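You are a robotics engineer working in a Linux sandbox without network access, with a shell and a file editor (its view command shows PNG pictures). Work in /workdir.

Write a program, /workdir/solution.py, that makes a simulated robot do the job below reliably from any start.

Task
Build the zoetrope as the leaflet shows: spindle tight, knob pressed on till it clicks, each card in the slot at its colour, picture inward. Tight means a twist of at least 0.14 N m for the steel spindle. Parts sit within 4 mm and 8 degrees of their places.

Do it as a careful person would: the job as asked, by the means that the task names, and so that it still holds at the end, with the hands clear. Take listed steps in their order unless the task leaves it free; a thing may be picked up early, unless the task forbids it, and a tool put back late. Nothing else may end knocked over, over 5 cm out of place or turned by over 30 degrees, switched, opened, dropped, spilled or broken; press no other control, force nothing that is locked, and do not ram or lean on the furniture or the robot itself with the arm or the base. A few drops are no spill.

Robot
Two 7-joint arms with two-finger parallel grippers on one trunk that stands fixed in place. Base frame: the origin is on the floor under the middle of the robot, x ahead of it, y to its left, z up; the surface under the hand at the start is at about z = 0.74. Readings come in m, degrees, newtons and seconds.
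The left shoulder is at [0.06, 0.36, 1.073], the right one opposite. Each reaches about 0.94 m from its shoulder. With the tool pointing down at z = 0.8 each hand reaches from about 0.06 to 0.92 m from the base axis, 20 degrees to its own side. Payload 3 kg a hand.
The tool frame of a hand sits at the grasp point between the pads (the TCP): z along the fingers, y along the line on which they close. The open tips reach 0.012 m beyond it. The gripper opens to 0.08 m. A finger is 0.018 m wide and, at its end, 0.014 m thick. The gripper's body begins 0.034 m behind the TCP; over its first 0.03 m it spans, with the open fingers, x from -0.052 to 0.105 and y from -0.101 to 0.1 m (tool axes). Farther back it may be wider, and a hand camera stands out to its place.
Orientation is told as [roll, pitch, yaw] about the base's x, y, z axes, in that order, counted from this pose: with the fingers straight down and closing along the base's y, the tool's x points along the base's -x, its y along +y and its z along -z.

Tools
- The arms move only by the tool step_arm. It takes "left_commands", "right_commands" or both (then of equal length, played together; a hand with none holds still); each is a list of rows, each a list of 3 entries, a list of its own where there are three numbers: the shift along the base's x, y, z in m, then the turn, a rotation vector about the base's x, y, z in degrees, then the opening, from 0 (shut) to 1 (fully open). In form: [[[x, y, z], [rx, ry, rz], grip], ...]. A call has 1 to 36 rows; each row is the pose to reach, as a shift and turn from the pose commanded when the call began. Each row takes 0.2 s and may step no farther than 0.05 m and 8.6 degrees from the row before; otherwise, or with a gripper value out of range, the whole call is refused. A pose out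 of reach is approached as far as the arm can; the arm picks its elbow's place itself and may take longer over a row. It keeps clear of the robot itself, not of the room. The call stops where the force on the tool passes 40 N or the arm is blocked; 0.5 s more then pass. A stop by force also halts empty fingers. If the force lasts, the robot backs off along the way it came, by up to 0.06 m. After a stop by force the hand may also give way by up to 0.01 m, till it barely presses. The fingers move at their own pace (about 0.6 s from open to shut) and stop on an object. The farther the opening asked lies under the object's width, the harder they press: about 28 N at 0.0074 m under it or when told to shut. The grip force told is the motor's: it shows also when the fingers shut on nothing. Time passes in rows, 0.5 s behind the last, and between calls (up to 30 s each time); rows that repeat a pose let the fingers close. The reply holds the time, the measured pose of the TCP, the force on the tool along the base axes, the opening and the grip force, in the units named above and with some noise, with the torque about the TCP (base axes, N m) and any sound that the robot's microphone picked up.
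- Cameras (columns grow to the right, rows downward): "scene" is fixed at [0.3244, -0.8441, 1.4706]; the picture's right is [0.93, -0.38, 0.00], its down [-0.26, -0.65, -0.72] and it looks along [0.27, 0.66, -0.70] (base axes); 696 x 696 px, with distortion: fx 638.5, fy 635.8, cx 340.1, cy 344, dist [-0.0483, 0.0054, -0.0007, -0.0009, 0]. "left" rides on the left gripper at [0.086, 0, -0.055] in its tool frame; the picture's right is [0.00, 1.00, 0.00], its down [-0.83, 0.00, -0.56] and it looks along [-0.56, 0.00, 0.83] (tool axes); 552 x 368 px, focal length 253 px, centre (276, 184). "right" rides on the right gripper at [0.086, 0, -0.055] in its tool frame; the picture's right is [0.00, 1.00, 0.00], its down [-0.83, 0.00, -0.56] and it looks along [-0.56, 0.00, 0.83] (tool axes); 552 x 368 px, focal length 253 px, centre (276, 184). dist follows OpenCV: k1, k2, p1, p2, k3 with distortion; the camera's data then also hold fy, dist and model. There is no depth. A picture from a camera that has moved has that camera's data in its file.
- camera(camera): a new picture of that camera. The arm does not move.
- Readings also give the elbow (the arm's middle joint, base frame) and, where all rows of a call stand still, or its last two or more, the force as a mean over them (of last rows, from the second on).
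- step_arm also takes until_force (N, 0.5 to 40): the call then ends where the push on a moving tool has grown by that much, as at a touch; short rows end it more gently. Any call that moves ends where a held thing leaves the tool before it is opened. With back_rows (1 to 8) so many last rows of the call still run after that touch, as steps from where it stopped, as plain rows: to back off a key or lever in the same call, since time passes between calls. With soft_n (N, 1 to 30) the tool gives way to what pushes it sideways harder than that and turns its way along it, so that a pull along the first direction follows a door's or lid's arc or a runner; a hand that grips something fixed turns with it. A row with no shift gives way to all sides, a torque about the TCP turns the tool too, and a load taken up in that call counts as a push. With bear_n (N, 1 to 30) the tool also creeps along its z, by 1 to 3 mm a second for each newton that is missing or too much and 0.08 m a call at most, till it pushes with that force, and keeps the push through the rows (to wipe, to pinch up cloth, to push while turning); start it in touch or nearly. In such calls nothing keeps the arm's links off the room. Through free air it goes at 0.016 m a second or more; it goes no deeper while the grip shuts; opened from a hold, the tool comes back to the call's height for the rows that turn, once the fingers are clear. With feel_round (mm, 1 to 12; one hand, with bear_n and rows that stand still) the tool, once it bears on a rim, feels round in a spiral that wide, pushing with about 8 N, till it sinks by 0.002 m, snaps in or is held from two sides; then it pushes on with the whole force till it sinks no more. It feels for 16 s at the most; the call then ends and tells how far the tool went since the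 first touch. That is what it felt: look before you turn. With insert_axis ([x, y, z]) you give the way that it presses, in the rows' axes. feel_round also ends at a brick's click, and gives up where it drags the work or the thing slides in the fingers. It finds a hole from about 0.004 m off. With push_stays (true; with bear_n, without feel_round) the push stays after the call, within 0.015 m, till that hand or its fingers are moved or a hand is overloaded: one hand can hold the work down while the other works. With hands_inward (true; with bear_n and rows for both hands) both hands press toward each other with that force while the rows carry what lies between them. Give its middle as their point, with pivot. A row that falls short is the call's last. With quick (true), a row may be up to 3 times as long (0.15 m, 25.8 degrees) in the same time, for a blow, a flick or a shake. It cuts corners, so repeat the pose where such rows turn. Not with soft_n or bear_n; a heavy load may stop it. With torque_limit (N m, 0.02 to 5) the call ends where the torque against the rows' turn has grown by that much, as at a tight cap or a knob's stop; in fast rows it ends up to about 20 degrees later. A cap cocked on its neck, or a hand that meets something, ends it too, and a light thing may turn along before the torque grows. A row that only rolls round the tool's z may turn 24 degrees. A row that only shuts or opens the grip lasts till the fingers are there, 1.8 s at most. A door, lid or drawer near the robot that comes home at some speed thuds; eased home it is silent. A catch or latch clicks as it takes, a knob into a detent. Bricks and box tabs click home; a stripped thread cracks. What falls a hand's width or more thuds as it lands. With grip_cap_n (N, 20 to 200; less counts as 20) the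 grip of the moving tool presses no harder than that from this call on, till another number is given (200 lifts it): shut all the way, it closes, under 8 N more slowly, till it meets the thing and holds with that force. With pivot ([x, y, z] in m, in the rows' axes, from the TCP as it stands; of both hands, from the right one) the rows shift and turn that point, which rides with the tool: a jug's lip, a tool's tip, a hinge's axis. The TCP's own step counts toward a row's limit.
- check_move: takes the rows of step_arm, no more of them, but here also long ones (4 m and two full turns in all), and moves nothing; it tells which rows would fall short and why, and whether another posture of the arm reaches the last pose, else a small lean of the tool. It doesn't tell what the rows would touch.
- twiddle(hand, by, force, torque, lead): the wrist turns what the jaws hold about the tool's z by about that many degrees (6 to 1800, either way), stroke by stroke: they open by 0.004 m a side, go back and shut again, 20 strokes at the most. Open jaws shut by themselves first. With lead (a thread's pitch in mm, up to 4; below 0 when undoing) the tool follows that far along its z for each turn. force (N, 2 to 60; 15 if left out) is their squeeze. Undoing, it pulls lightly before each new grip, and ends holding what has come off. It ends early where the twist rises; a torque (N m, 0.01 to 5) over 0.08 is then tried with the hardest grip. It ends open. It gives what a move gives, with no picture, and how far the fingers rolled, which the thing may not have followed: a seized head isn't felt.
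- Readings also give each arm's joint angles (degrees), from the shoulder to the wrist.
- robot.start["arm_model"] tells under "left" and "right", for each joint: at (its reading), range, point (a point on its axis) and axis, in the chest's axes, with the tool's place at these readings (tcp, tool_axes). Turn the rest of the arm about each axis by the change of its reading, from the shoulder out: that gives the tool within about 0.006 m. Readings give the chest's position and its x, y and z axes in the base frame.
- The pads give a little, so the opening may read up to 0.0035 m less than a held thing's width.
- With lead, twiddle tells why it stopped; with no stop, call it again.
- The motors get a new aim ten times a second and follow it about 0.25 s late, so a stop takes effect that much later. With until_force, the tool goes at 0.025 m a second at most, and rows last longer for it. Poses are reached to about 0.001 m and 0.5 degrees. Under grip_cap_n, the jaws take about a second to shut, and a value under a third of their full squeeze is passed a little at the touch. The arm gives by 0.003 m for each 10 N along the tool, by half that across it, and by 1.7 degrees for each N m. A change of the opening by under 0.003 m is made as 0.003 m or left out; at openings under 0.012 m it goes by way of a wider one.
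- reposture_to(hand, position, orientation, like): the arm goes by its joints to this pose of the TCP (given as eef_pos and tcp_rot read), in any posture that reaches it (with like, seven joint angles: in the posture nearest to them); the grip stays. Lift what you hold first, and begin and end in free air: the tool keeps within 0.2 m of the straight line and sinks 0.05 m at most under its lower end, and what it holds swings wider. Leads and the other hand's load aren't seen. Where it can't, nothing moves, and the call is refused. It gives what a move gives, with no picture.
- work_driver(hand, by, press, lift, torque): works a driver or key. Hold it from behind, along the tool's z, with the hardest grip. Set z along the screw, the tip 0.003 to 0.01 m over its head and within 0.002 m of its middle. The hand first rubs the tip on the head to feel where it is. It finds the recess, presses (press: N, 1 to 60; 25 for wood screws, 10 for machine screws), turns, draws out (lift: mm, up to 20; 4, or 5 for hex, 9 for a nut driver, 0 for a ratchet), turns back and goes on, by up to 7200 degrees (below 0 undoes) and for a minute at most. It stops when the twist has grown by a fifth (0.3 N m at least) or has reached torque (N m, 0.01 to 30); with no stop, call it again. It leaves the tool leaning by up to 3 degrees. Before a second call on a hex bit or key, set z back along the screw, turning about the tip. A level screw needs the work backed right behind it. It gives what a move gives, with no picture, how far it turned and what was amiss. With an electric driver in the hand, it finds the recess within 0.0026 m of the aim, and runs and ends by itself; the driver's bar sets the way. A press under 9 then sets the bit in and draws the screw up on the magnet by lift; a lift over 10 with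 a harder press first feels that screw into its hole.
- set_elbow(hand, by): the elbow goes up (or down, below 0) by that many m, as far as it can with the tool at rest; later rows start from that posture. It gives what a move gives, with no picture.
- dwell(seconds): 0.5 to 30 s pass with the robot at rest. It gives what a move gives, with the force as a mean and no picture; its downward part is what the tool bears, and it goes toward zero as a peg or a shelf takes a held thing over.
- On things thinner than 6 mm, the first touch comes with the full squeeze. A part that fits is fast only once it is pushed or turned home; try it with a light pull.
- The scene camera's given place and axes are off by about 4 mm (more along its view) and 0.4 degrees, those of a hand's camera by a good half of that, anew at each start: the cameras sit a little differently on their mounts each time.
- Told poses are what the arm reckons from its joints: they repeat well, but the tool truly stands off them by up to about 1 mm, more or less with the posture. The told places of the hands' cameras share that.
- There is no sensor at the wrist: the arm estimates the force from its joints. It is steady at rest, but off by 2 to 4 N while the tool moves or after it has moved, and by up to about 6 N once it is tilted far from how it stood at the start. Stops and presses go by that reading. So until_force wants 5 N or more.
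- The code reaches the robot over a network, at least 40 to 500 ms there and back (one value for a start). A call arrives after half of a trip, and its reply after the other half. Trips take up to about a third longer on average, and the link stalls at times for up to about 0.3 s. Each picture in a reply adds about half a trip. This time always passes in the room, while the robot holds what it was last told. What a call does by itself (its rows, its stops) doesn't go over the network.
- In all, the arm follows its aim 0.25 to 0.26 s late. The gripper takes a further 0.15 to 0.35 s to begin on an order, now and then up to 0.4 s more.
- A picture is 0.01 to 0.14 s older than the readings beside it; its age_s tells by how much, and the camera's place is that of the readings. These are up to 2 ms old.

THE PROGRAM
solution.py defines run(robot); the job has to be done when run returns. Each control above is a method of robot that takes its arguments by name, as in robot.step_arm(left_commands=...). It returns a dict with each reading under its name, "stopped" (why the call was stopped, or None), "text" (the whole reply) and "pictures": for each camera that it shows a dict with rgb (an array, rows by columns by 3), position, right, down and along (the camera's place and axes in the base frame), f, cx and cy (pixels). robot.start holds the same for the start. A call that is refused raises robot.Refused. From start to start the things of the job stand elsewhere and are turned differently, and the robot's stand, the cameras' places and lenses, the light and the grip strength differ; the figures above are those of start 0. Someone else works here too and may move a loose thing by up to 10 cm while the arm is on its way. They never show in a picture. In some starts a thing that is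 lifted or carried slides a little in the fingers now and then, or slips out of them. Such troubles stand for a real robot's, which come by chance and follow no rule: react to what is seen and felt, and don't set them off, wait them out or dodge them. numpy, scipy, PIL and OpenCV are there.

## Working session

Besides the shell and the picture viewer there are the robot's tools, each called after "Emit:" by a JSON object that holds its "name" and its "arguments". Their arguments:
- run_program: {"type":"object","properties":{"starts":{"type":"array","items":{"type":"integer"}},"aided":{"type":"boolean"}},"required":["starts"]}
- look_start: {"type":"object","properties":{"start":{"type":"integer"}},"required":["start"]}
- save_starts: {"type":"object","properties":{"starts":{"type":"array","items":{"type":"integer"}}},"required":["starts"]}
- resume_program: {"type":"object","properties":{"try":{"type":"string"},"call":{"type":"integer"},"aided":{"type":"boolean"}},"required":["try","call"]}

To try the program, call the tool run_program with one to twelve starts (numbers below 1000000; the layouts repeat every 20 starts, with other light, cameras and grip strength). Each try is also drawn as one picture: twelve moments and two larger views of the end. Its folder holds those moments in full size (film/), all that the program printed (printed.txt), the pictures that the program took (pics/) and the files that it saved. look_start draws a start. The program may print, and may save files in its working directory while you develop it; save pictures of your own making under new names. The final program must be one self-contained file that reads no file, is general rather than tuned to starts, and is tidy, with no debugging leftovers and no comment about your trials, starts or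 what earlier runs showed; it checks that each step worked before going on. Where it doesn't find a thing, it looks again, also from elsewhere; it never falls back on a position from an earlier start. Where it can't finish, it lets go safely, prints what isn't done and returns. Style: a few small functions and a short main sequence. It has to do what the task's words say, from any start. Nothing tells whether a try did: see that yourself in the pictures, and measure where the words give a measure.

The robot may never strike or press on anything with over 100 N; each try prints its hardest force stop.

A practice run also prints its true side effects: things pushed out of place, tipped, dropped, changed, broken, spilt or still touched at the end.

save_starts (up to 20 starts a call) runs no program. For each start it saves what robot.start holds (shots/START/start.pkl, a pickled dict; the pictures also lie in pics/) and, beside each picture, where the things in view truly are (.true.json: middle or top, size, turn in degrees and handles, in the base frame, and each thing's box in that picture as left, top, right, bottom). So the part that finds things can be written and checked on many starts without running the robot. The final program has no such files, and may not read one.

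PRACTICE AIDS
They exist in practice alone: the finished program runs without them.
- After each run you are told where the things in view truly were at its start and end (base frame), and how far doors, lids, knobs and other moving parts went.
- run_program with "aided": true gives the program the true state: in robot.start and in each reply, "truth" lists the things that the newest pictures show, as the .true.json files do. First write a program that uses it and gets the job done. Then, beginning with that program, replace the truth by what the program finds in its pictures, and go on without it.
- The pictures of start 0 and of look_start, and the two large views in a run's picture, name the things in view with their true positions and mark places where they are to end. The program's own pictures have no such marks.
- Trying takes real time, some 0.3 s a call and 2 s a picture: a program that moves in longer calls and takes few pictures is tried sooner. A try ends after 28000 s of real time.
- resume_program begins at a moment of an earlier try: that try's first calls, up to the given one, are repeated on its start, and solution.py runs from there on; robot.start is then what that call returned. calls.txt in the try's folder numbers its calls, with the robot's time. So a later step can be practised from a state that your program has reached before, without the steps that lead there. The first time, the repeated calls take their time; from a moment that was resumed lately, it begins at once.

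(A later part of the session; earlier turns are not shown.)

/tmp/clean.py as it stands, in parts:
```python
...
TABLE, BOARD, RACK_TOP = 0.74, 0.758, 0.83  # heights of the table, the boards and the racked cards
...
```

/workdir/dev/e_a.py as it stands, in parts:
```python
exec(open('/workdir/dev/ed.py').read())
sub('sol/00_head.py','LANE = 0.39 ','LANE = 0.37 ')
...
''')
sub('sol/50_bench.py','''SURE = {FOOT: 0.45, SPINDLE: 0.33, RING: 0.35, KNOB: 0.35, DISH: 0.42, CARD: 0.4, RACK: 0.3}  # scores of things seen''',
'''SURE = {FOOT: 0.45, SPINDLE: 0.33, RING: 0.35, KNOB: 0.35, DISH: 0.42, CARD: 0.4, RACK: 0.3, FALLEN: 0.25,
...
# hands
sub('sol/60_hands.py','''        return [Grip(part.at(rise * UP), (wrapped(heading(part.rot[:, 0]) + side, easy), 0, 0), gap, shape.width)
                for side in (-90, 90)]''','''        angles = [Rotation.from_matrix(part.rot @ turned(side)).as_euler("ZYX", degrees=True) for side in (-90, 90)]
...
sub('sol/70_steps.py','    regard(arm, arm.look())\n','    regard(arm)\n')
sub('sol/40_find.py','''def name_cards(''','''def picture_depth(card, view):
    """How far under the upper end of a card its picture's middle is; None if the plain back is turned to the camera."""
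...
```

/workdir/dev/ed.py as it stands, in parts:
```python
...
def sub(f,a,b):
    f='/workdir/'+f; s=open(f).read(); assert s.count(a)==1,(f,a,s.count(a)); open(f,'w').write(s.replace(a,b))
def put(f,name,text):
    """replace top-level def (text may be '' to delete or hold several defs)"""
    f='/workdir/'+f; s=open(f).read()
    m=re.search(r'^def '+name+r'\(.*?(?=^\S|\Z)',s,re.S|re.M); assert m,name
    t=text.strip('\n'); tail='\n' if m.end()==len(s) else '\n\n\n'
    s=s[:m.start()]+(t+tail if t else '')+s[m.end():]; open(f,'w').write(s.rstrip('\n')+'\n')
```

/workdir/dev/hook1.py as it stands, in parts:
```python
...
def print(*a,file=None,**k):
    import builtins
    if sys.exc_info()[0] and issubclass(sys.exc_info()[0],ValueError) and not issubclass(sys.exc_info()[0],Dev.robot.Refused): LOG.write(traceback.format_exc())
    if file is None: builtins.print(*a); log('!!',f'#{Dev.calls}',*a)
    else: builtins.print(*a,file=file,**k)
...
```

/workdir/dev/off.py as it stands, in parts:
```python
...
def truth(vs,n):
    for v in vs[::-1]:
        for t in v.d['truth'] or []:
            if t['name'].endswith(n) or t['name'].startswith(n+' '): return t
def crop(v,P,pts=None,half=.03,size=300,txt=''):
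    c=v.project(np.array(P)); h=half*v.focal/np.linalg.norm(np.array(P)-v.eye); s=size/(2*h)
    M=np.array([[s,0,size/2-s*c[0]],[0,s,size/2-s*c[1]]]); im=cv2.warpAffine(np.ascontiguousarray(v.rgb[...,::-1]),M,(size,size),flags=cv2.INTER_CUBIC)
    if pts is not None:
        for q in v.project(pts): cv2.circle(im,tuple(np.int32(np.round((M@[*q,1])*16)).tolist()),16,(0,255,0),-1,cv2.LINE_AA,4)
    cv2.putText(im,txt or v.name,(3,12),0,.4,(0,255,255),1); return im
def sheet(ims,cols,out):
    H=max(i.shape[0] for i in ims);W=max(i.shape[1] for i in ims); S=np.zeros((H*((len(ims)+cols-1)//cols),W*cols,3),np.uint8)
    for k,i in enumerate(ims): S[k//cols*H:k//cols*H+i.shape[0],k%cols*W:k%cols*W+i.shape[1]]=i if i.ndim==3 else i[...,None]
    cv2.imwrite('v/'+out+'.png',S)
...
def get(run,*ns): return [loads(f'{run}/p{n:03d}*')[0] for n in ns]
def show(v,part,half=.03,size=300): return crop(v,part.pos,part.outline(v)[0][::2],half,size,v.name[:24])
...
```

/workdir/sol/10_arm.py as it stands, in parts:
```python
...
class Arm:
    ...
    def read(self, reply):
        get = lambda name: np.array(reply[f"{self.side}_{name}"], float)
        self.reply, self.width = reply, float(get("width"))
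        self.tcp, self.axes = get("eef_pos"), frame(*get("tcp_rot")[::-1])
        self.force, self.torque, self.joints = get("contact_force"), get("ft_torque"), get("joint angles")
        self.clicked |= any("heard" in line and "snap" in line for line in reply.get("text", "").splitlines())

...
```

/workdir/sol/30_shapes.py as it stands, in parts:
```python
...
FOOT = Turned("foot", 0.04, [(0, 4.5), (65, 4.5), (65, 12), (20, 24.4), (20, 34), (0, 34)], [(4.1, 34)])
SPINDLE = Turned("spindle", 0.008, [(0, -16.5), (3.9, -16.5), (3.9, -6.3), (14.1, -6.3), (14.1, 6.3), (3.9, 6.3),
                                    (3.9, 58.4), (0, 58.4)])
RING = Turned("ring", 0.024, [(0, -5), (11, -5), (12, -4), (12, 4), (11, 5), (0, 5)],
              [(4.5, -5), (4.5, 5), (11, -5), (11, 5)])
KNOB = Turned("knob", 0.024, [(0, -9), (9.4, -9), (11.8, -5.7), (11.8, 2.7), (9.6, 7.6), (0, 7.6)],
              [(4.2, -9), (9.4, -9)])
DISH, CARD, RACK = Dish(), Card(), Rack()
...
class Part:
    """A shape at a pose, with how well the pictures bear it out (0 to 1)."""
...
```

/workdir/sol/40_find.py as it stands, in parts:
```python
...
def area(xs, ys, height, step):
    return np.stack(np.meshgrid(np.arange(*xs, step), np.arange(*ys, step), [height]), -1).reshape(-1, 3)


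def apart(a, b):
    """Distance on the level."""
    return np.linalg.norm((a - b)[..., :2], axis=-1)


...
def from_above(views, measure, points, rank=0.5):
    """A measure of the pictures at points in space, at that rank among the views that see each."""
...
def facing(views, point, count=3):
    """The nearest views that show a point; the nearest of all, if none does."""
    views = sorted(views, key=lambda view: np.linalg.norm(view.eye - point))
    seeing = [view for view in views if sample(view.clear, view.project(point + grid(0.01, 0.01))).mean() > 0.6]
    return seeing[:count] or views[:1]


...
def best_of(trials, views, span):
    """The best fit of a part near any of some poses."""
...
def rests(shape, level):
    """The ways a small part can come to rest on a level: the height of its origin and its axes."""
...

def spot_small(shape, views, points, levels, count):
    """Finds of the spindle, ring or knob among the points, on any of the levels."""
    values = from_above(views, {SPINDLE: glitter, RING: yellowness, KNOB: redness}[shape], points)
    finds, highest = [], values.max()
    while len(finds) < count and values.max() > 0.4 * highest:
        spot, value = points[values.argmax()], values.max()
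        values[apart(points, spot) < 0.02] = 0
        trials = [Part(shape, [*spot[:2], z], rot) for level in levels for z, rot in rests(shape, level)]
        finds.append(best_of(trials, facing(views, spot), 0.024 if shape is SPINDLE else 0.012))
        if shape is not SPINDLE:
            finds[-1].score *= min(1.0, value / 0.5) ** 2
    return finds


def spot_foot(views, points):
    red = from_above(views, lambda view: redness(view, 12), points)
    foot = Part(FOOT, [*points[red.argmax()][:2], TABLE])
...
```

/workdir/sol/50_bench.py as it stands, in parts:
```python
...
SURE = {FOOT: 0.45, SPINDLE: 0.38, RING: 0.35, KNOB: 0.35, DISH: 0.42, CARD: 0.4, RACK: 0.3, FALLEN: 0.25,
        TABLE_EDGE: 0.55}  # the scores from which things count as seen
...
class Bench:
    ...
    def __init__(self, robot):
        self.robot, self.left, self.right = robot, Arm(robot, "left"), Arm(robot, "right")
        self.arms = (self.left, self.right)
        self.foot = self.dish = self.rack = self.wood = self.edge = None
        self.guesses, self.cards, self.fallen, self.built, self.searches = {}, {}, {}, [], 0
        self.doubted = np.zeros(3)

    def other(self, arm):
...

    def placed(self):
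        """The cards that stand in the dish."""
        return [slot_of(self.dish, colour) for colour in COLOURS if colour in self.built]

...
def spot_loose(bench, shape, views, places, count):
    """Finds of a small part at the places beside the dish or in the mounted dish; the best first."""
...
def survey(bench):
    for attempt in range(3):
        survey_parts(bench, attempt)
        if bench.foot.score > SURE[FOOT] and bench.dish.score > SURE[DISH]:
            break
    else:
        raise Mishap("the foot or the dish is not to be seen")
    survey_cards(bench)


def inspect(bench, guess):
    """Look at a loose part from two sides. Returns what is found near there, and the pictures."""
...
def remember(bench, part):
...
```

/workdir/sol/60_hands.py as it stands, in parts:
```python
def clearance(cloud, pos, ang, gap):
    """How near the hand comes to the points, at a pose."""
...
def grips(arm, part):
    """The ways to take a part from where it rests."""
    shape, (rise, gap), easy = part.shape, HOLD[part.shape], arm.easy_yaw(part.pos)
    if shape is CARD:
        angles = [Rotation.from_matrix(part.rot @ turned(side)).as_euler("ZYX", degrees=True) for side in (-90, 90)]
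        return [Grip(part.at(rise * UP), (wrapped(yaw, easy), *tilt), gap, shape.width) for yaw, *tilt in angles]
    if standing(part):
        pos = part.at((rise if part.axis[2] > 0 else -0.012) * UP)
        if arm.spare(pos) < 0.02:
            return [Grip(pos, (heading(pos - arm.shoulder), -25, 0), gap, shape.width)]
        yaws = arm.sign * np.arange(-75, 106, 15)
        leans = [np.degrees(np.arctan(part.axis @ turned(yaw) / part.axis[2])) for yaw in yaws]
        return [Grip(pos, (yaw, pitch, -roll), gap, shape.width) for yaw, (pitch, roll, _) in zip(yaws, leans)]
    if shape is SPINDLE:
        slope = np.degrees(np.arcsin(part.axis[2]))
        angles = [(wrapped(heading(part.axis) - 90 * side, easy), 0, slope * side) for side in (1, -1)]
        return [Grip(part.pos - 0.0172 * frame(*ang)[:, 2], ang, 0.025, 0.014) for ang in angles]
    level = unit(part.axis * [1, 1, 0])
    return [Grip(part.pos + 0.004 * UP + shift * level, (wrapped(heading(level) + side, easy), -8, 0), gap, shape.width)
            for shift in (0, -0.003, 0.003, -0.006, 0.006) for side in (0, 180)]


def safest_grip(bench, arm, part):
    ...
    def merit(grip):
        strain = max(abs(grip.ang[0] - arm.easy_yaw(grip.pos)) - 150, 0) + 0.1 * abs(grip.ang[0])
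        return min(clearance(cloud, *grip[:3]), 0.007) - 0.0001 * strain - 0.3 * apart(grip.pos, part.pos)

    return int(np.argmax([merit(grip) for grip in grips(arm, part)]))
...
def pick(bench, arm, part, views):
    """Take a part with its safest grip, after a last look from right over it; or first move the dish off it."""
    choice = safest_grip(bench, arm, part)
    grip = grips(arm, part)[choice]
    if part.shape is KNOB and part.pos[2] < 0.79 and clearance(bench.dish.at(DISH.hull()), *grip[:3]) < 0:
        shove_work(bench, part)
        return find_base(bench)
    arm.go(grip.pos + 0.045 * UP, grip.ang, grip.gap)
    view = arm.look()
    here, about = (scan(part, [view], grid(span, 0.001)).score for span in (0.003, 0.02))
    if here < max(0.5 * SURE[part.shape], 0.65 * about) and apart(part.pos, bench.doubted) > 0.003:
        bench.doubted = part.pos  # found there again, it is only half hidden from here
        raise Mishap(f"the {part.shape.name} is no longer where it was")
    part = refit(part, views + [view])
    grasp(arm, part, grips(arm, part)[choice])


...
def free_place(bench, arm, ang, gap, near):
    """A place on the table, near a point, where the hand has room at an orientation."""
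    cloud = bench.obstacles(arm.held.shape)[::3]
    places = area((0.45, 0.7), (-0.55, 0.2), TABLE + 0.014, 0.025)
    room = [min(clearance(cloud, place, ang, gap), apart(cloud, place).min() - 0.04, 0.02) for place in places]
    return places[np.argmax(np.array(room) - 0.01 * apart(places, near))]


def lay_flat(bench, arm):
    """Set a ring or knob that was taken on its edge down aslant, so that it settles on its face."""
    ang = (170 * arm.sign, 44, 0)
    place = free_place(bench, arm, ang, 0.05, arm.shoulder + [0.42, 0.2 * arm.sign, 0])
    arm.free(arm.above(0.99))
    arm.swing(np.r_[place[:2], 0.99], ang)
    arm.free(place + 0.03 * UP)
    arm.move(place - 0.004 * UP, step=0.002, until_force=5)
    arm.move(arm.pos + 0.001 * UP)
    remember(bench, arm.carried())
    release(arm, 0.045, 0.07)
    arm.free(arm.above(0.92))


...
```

```bash
cd /workdir && sed -n 18,50p runs/052_start200/log.txt | cut -c1-200; cat > dev/t_a.py <<'EOF'
exec(open('dev/off.py').read())
class B: built=[]
vs=get('052_start200',*range(33,39)); f=truth(vs,'foot'); d=truth(vs,'dish'); t=truth(vs,'spindle'); print(t)
B.foot=Part(FOOT,np.r_[f['centre'][:2],TABLE]); B.dish=Part(DISH,np.r_[d['centre'][:2],BOARD])
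r=spot_loose(B,SPINDLE,vs,area((0.39, 0.82), (-0.62, 0.16), 0.76, 0.002),6)
ims=[]
for q in r[:3]:
    print(q.pos,q.score); ims+=[show(v,q,.07) for v in facing(vs,q.pos)]
ims+=[crop(v,t['centre'],None,.07) for v in facing(vs,np.array(t['centre']))]
sheet(ims,3,'a')
EOF
python dev/t_a.py
```

```text
      swing 54 l [0.38 0.38 0.99] [ -4 -36   0 165   0  50  -4] park
   #58 p23 inspect spindle [ 0.5219 -0.3407  0.765 ] s0.66 err[-1.1  0.3  0. ] tilt0
   #63 p24 shut_on spindle [ 0.522  -0.3406  0.765 ] s0.69 err[0.  0.4 0. ] tilt0 w0.0077 ang[0. 0. 0.] held[ 0.   0.  36.7]
   #64 p25 regard err[0.  0.2 0. ] tilt0 -> spindle [ 0.522  -0.3408  0.765 ] s0.00 err[0.  0.2 0. ] tilt0 0.50 d [0. 0. 0.] pitch 0.1
      STOP 65 stopped in row 6 (right hand): the held thing left the tool; the commanded pose is now the measured one
!! #65 spindle: the right arm stopped in row 6 (right hand): the held thing left the tool; the commanded pose is now the measured one
!! #73 spindle: the spindle is not in its place
      swing 76 r [ 0.6  -0.02  1.03] [ 30  18   2 100   0  62 -88] recover
   #80 p30 inspect spindle [ 0.5418 -0.2723  0.7531] s0.13 err[  29.1 -106.4    7.2] tilt101
   #84 p32 inspect spindle [ 0.3883 -0.4631  0.773 ] s0.15 err[-157.9 -280.1   25.2] tilt101
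   #96 p38 survey_parts foot [ 0.6043 -0.0186  0.74  ] s0.75 err[-0.7  0.4  0. ] tilt0
      dish [ 0.7001 -0.3907  0.758 ] s0.84 err[0.1 0.3 0. ] tilt0
      spindle [ 0.5591 -0.5273  0.7729] s0.41 err[  44.9 -359.1   12.6] tilt101 [0.41, 0.41, 0.38, 0.35, 0.26, 0.11]
      ring [ 0.5073 -0.5507  0.745 ] s0.72 err[-0.7 -0.7  0. ] tilt0 [0.4, 0.18, 0.17, 0.16, 0.06]
      knob [ 0.5716 -0.535   0.749 ] s0.72 [0.21, 0.13, 0.11, 0.11]
   #100 p40 inspect spindle [ 0.5585 -0.527   0.7699] s0.26 err[  46.1 -360.4   15.1] tilt101
   #104 p42 inspect spindle [ 0.5585 -0.5277  0.7705] s0.27 err[  46.  -361.    15.2] tilt101
   #108 p44 inspect spindle [ 0.5462 -0.1518  0.756 ] s0.40 err[-0.  -0.3 -0.3] tilt101
   #113 p45 shut_on spindle [ 0.5465 -0.1512  0.7562] s0.47 err[-0.6  1.4 -0.4] tilt101 w0.0134 ang[-40.   0.  15.] held[ 0.1  0.  17.4]
   #114 p46 regard err[-0.6  1.3 -0.4] tilt101 -> spindle [ 0.5464 -0.1512  0.7561] s0.00 err[-0.6  1.3 -0.4] tilt101 0.28 d [0. 0. 0.] pitch -148.9
      STOP 115 stopped in row 6 (right hand): the held thing left the tool; the commanded pose is now the measured one
!! #115 spindle: the right arm stopped in row 6 (right hand): the held thing left the tool; the commanded pose is now the measured one
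!! #123 spindle: the spindle is not in its place
   #128 p51 inspect spindle [ 0.5421 -0.156   0.756 ] s0.43 err[-1.5  0.5  1.2] tilt101
   #133 p52 shut_on spindle [ 0.5421 -0.1559  0.756 ] s0.49 err[-1.5  0.5  1.2] tilt100 w0.0134 ang[-41.   0.  10.] held[ 0.5 -0.  17.5]
   #134 p53 regard err[-1.3  0.8  1.3] tilt100 -> spindle [ 0.5423 -0.1557  0.756 ] s0.00 err[-1.3  0.8  1.3] tilt100 0.44 d [0. 0. 0.] pitch 88.5
   #138 p54 regard err[ 0.1 -0.6  1.3] tilt90 -> spindle [ 0.5017 -0.0196  1.0237] s0.00 err[0.9 0.4 2.6] tilt90 0.55 d [ 0.8  0.  -1.3] pitch 74.6
      swing 140 l [0.38 0.38 0.99] [ -4 -36   0 165   0  50  -4] park
      swing 141 l [0.5  0.15 0.99] [ -57   32   57  138   80   79 -154] hand_over
   #144 p54 shut_on spindle [ 0.5017 -0.0196  1.0237] s0.00 err[-0.1  0.4  2.6] tilt90 w0.0077 ang[ -90. -102.    0.] held[ 7.2  0.  36.1]
   #145 p55 regard err[-0.2  0.4  2.6] tilt90 -> spindle [ 0.5016 -0.0196  1.0237] s0.00 err[-0.2  0.4  2.6] tilt90 0.39 d [0. 0. 0.] pitch -11.8
      swing 150 r [ 0.38 -0.38  0.99] [ -4 -35   0 165   0  50  -4] park
      swing 151 l [0.5  0.04 1.04] [  6   1  30 122  -1  57 -44] hand_over
{'name': 'steel spindle', 'centre': [0.533, -0.167, 0.751], 'size': [0.028, 0.028, 0.076], 'yaw': -2.0, 'tilt': 101, 'foot_top_z': [0.727, 0.774]}
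[ 0.5695 -0.5334  0.7549] 0.4445846792651609
[ 0.5461 -0.1515  0.7552] 0.3940165983396237
[ 0.5426 -0.1485  0.7557] 0.3834306638925467
```

View /workdir/v/a.png

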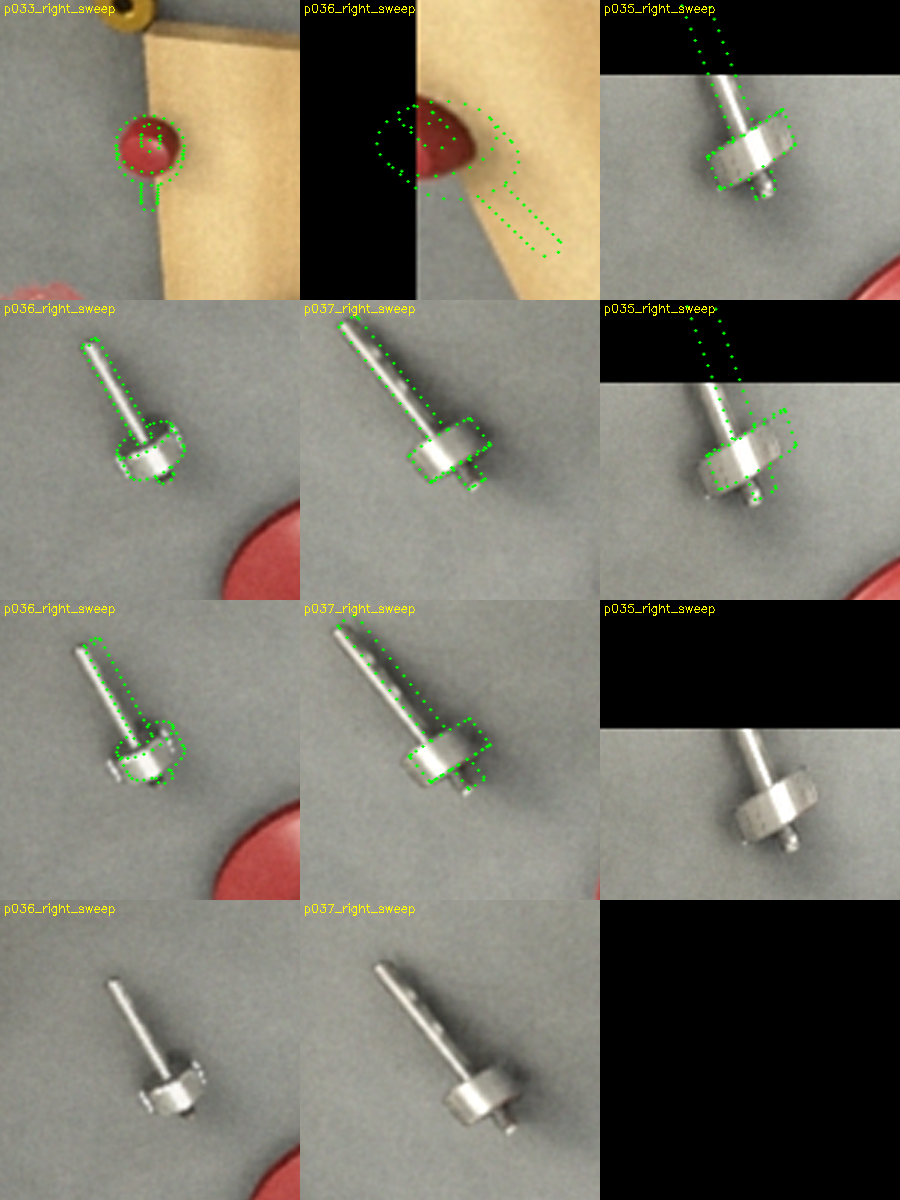

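```bash
cd /workdir && python - <<'EOF'
exec(open('dev/ed.py').read())
put('sol/40_find.py','spot_small','''def spot_small(shape, views, points, levels, count):
    """Finds of the spindle, ring or knob among the points, on any of the levels."""
    values = from_above(views, {SPINDLE: glitter, RING: yellowness, KNOB: redness}[shape], points)
    finds, highest = [], values.max()
    while len(finds) < count and values.max() > 0.4 * highest:
        spot, value = points[values.argmax()], values.max()
        values[apart(points, spot) < 0.02] = 0
        trials = [Part(shape, [*spot[:2], z], rot) for level in levels for z, rot in rests(shape, level)]
        find = best_of(trials, facing(views, spot), 0.024 if shape is SPINDLE else 0.012)
        if shape is not SPINDLE:
            find.score *= min(1.0, value / 0.5) ** 2
        elif any(from_above(facing(views, spot), tint, find.pos[None], 1.0) > 0.4 for tint in (redness, yellowness)):
            find.score *= 0.6  # steel has no colour
        finds.append(find)
    return finds
''')
sub('sol/50_bench.py',"""        self.guesses, self.cards, self.fallen, self.built, self.searches = {}, {}, {}, [], 0
        self.doubted = np.zeros(3)
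""","""        self.guesses, self.cards, self.fallen, self.built, self.searches = {}, {}, {}, [], 0
        self.tried = []  # where and at what yaw the hands have gone for a part, so that a new try differs
""")
sub('sol/50_bench.py',"""    def placed(self):""","""    def tries(self, pos, span, yaw=None):
        \"\"\"How often a hand has already gone to within a span of a place, at a yaw or at any.\"\"\"
        return sum(apart(pos, old) < span for old, turn in self.tried if yaw is None or abs(yaw - turn) < 10)

    def placed(self):""")
sub('sol/50_bench.py',"""    for attempt in range(3):
        for guess in [bench.dish] if shape is DISH else bench.guesses[shape][:attempt + 1]:
            for _ in range(2):
                part, views = inspect(bench, guess)
                if part.score > SURE[shape] and apart(part.pos, guess.pos) < 0.025:
                    remember(bench, part)
                    return part, views
                guess = part if part.score > SURE[shape] else guess
""","""    for attempt, least in enumerate(SURE[shape] * np.array([1, 1, 0.85])):
        for guess in [bench.dish] if shape is DISH else bench.guesses[shape][:attempt + 1]:
            for _ in range(2):
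                part, views = inspect(bench, guess)
                if part.score > least and apart(part.pos, guess.pos) < 0.025:
                    remember(bench, part)
                    return part, views
                guess = part if part.score > least else guess
""")
sub('sol/60_hands.py',"for shift in (0, -0.003, 0.003, -0.006, 0.006) for side in (0, 180)]","for shift in (0, -0.003, 0.003, -0.006, 0.006, -0.008, 0.008) for side in (0, 180)]")
sub('sol/60_hands.py',"""        return min(clearance(cloud, *grip[:3]), 0.007) - 0.0001 * strain - 0.3 * apart(grip.pos, part.pos)
""","""        strain += 3000 * apart(grip.pos, part.pos) + 20 * bench.tries(grip.pos, 0.0015, grip.ang[0])
        return min(clearance(cloud, *grip[:3]), 0.007) - 0.0001 * strain
""")
sub('sol/60_hands.py',"""    if here < max(0.5 * SURE[part.shape], 0.65 * about) and apart(part.pos, bench.doubted) > 0.003:
        bench.doubted = part.pos  # found there again, it is only half hidden from here
        raise""","""    bench.tried.append((grip.pos, grip.ang[0]))
    again = bench.tries(grip.pos, 0.009) > 1  # found there once more, it is only half hidden from here
    if here < max(0.5 * SURE[part.shape], 0.65 * about) and not again:
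        raise""")
sub('sol/60_hands.py',"""    return places[np.argmax(np.array(room) - 0.01 * apart(places, near))]
""","""    place = places[np.argmax(np.array(room) - 0.01 * apart(places, near) - 0.002 * bench.tries(places, 0.06, ang[0]))]
    bench.tried.append((place, ang[0]))
    return place
""")
sub('sol/60_hands.py',"arm.shoulder + [0.42, 0.2 * arm.sign, 0]","arm.shoulder + [0.44, 0.26 * arm.sign, 0]")
EOF
awk 'length>120' sol/*.py; sed -i 's/> 0.4 for tint/> 0.4 for tint/' sol/40_find.py; export OMP_NUM_THREADS=1 OPENBLAS_NUM_THREADS=1; time python dev/t_sp.py i
```

```text
051_start202 40 true 101 s0.45 [-1.4  1.5  2. ] tilt96 other 0.00
051_start211 45 true 101 s0.39 [ 1.2  0.5 -0.7] tilt102 other 0.10
052_start200 44 true 101 s0.43 [-1. -0.  1.] tilt100 other 0.31
80 cases; mean score 0.584 false max [0.35 0.39 0.41 0.41 0.41] time 4.0
real	2m42.264s
user	5m16.920s
sys	0m1.383s
```

```bash
cd /workdir && cat sol/*.py > solution.py && python -m py_compile solution.py && python -m pyflakes solution.py 2>&1 | head; rm -rf sol_ctx11a; cp -r sol sol_ctx11a
```

```text
python3.13: No module named pyflakes
```

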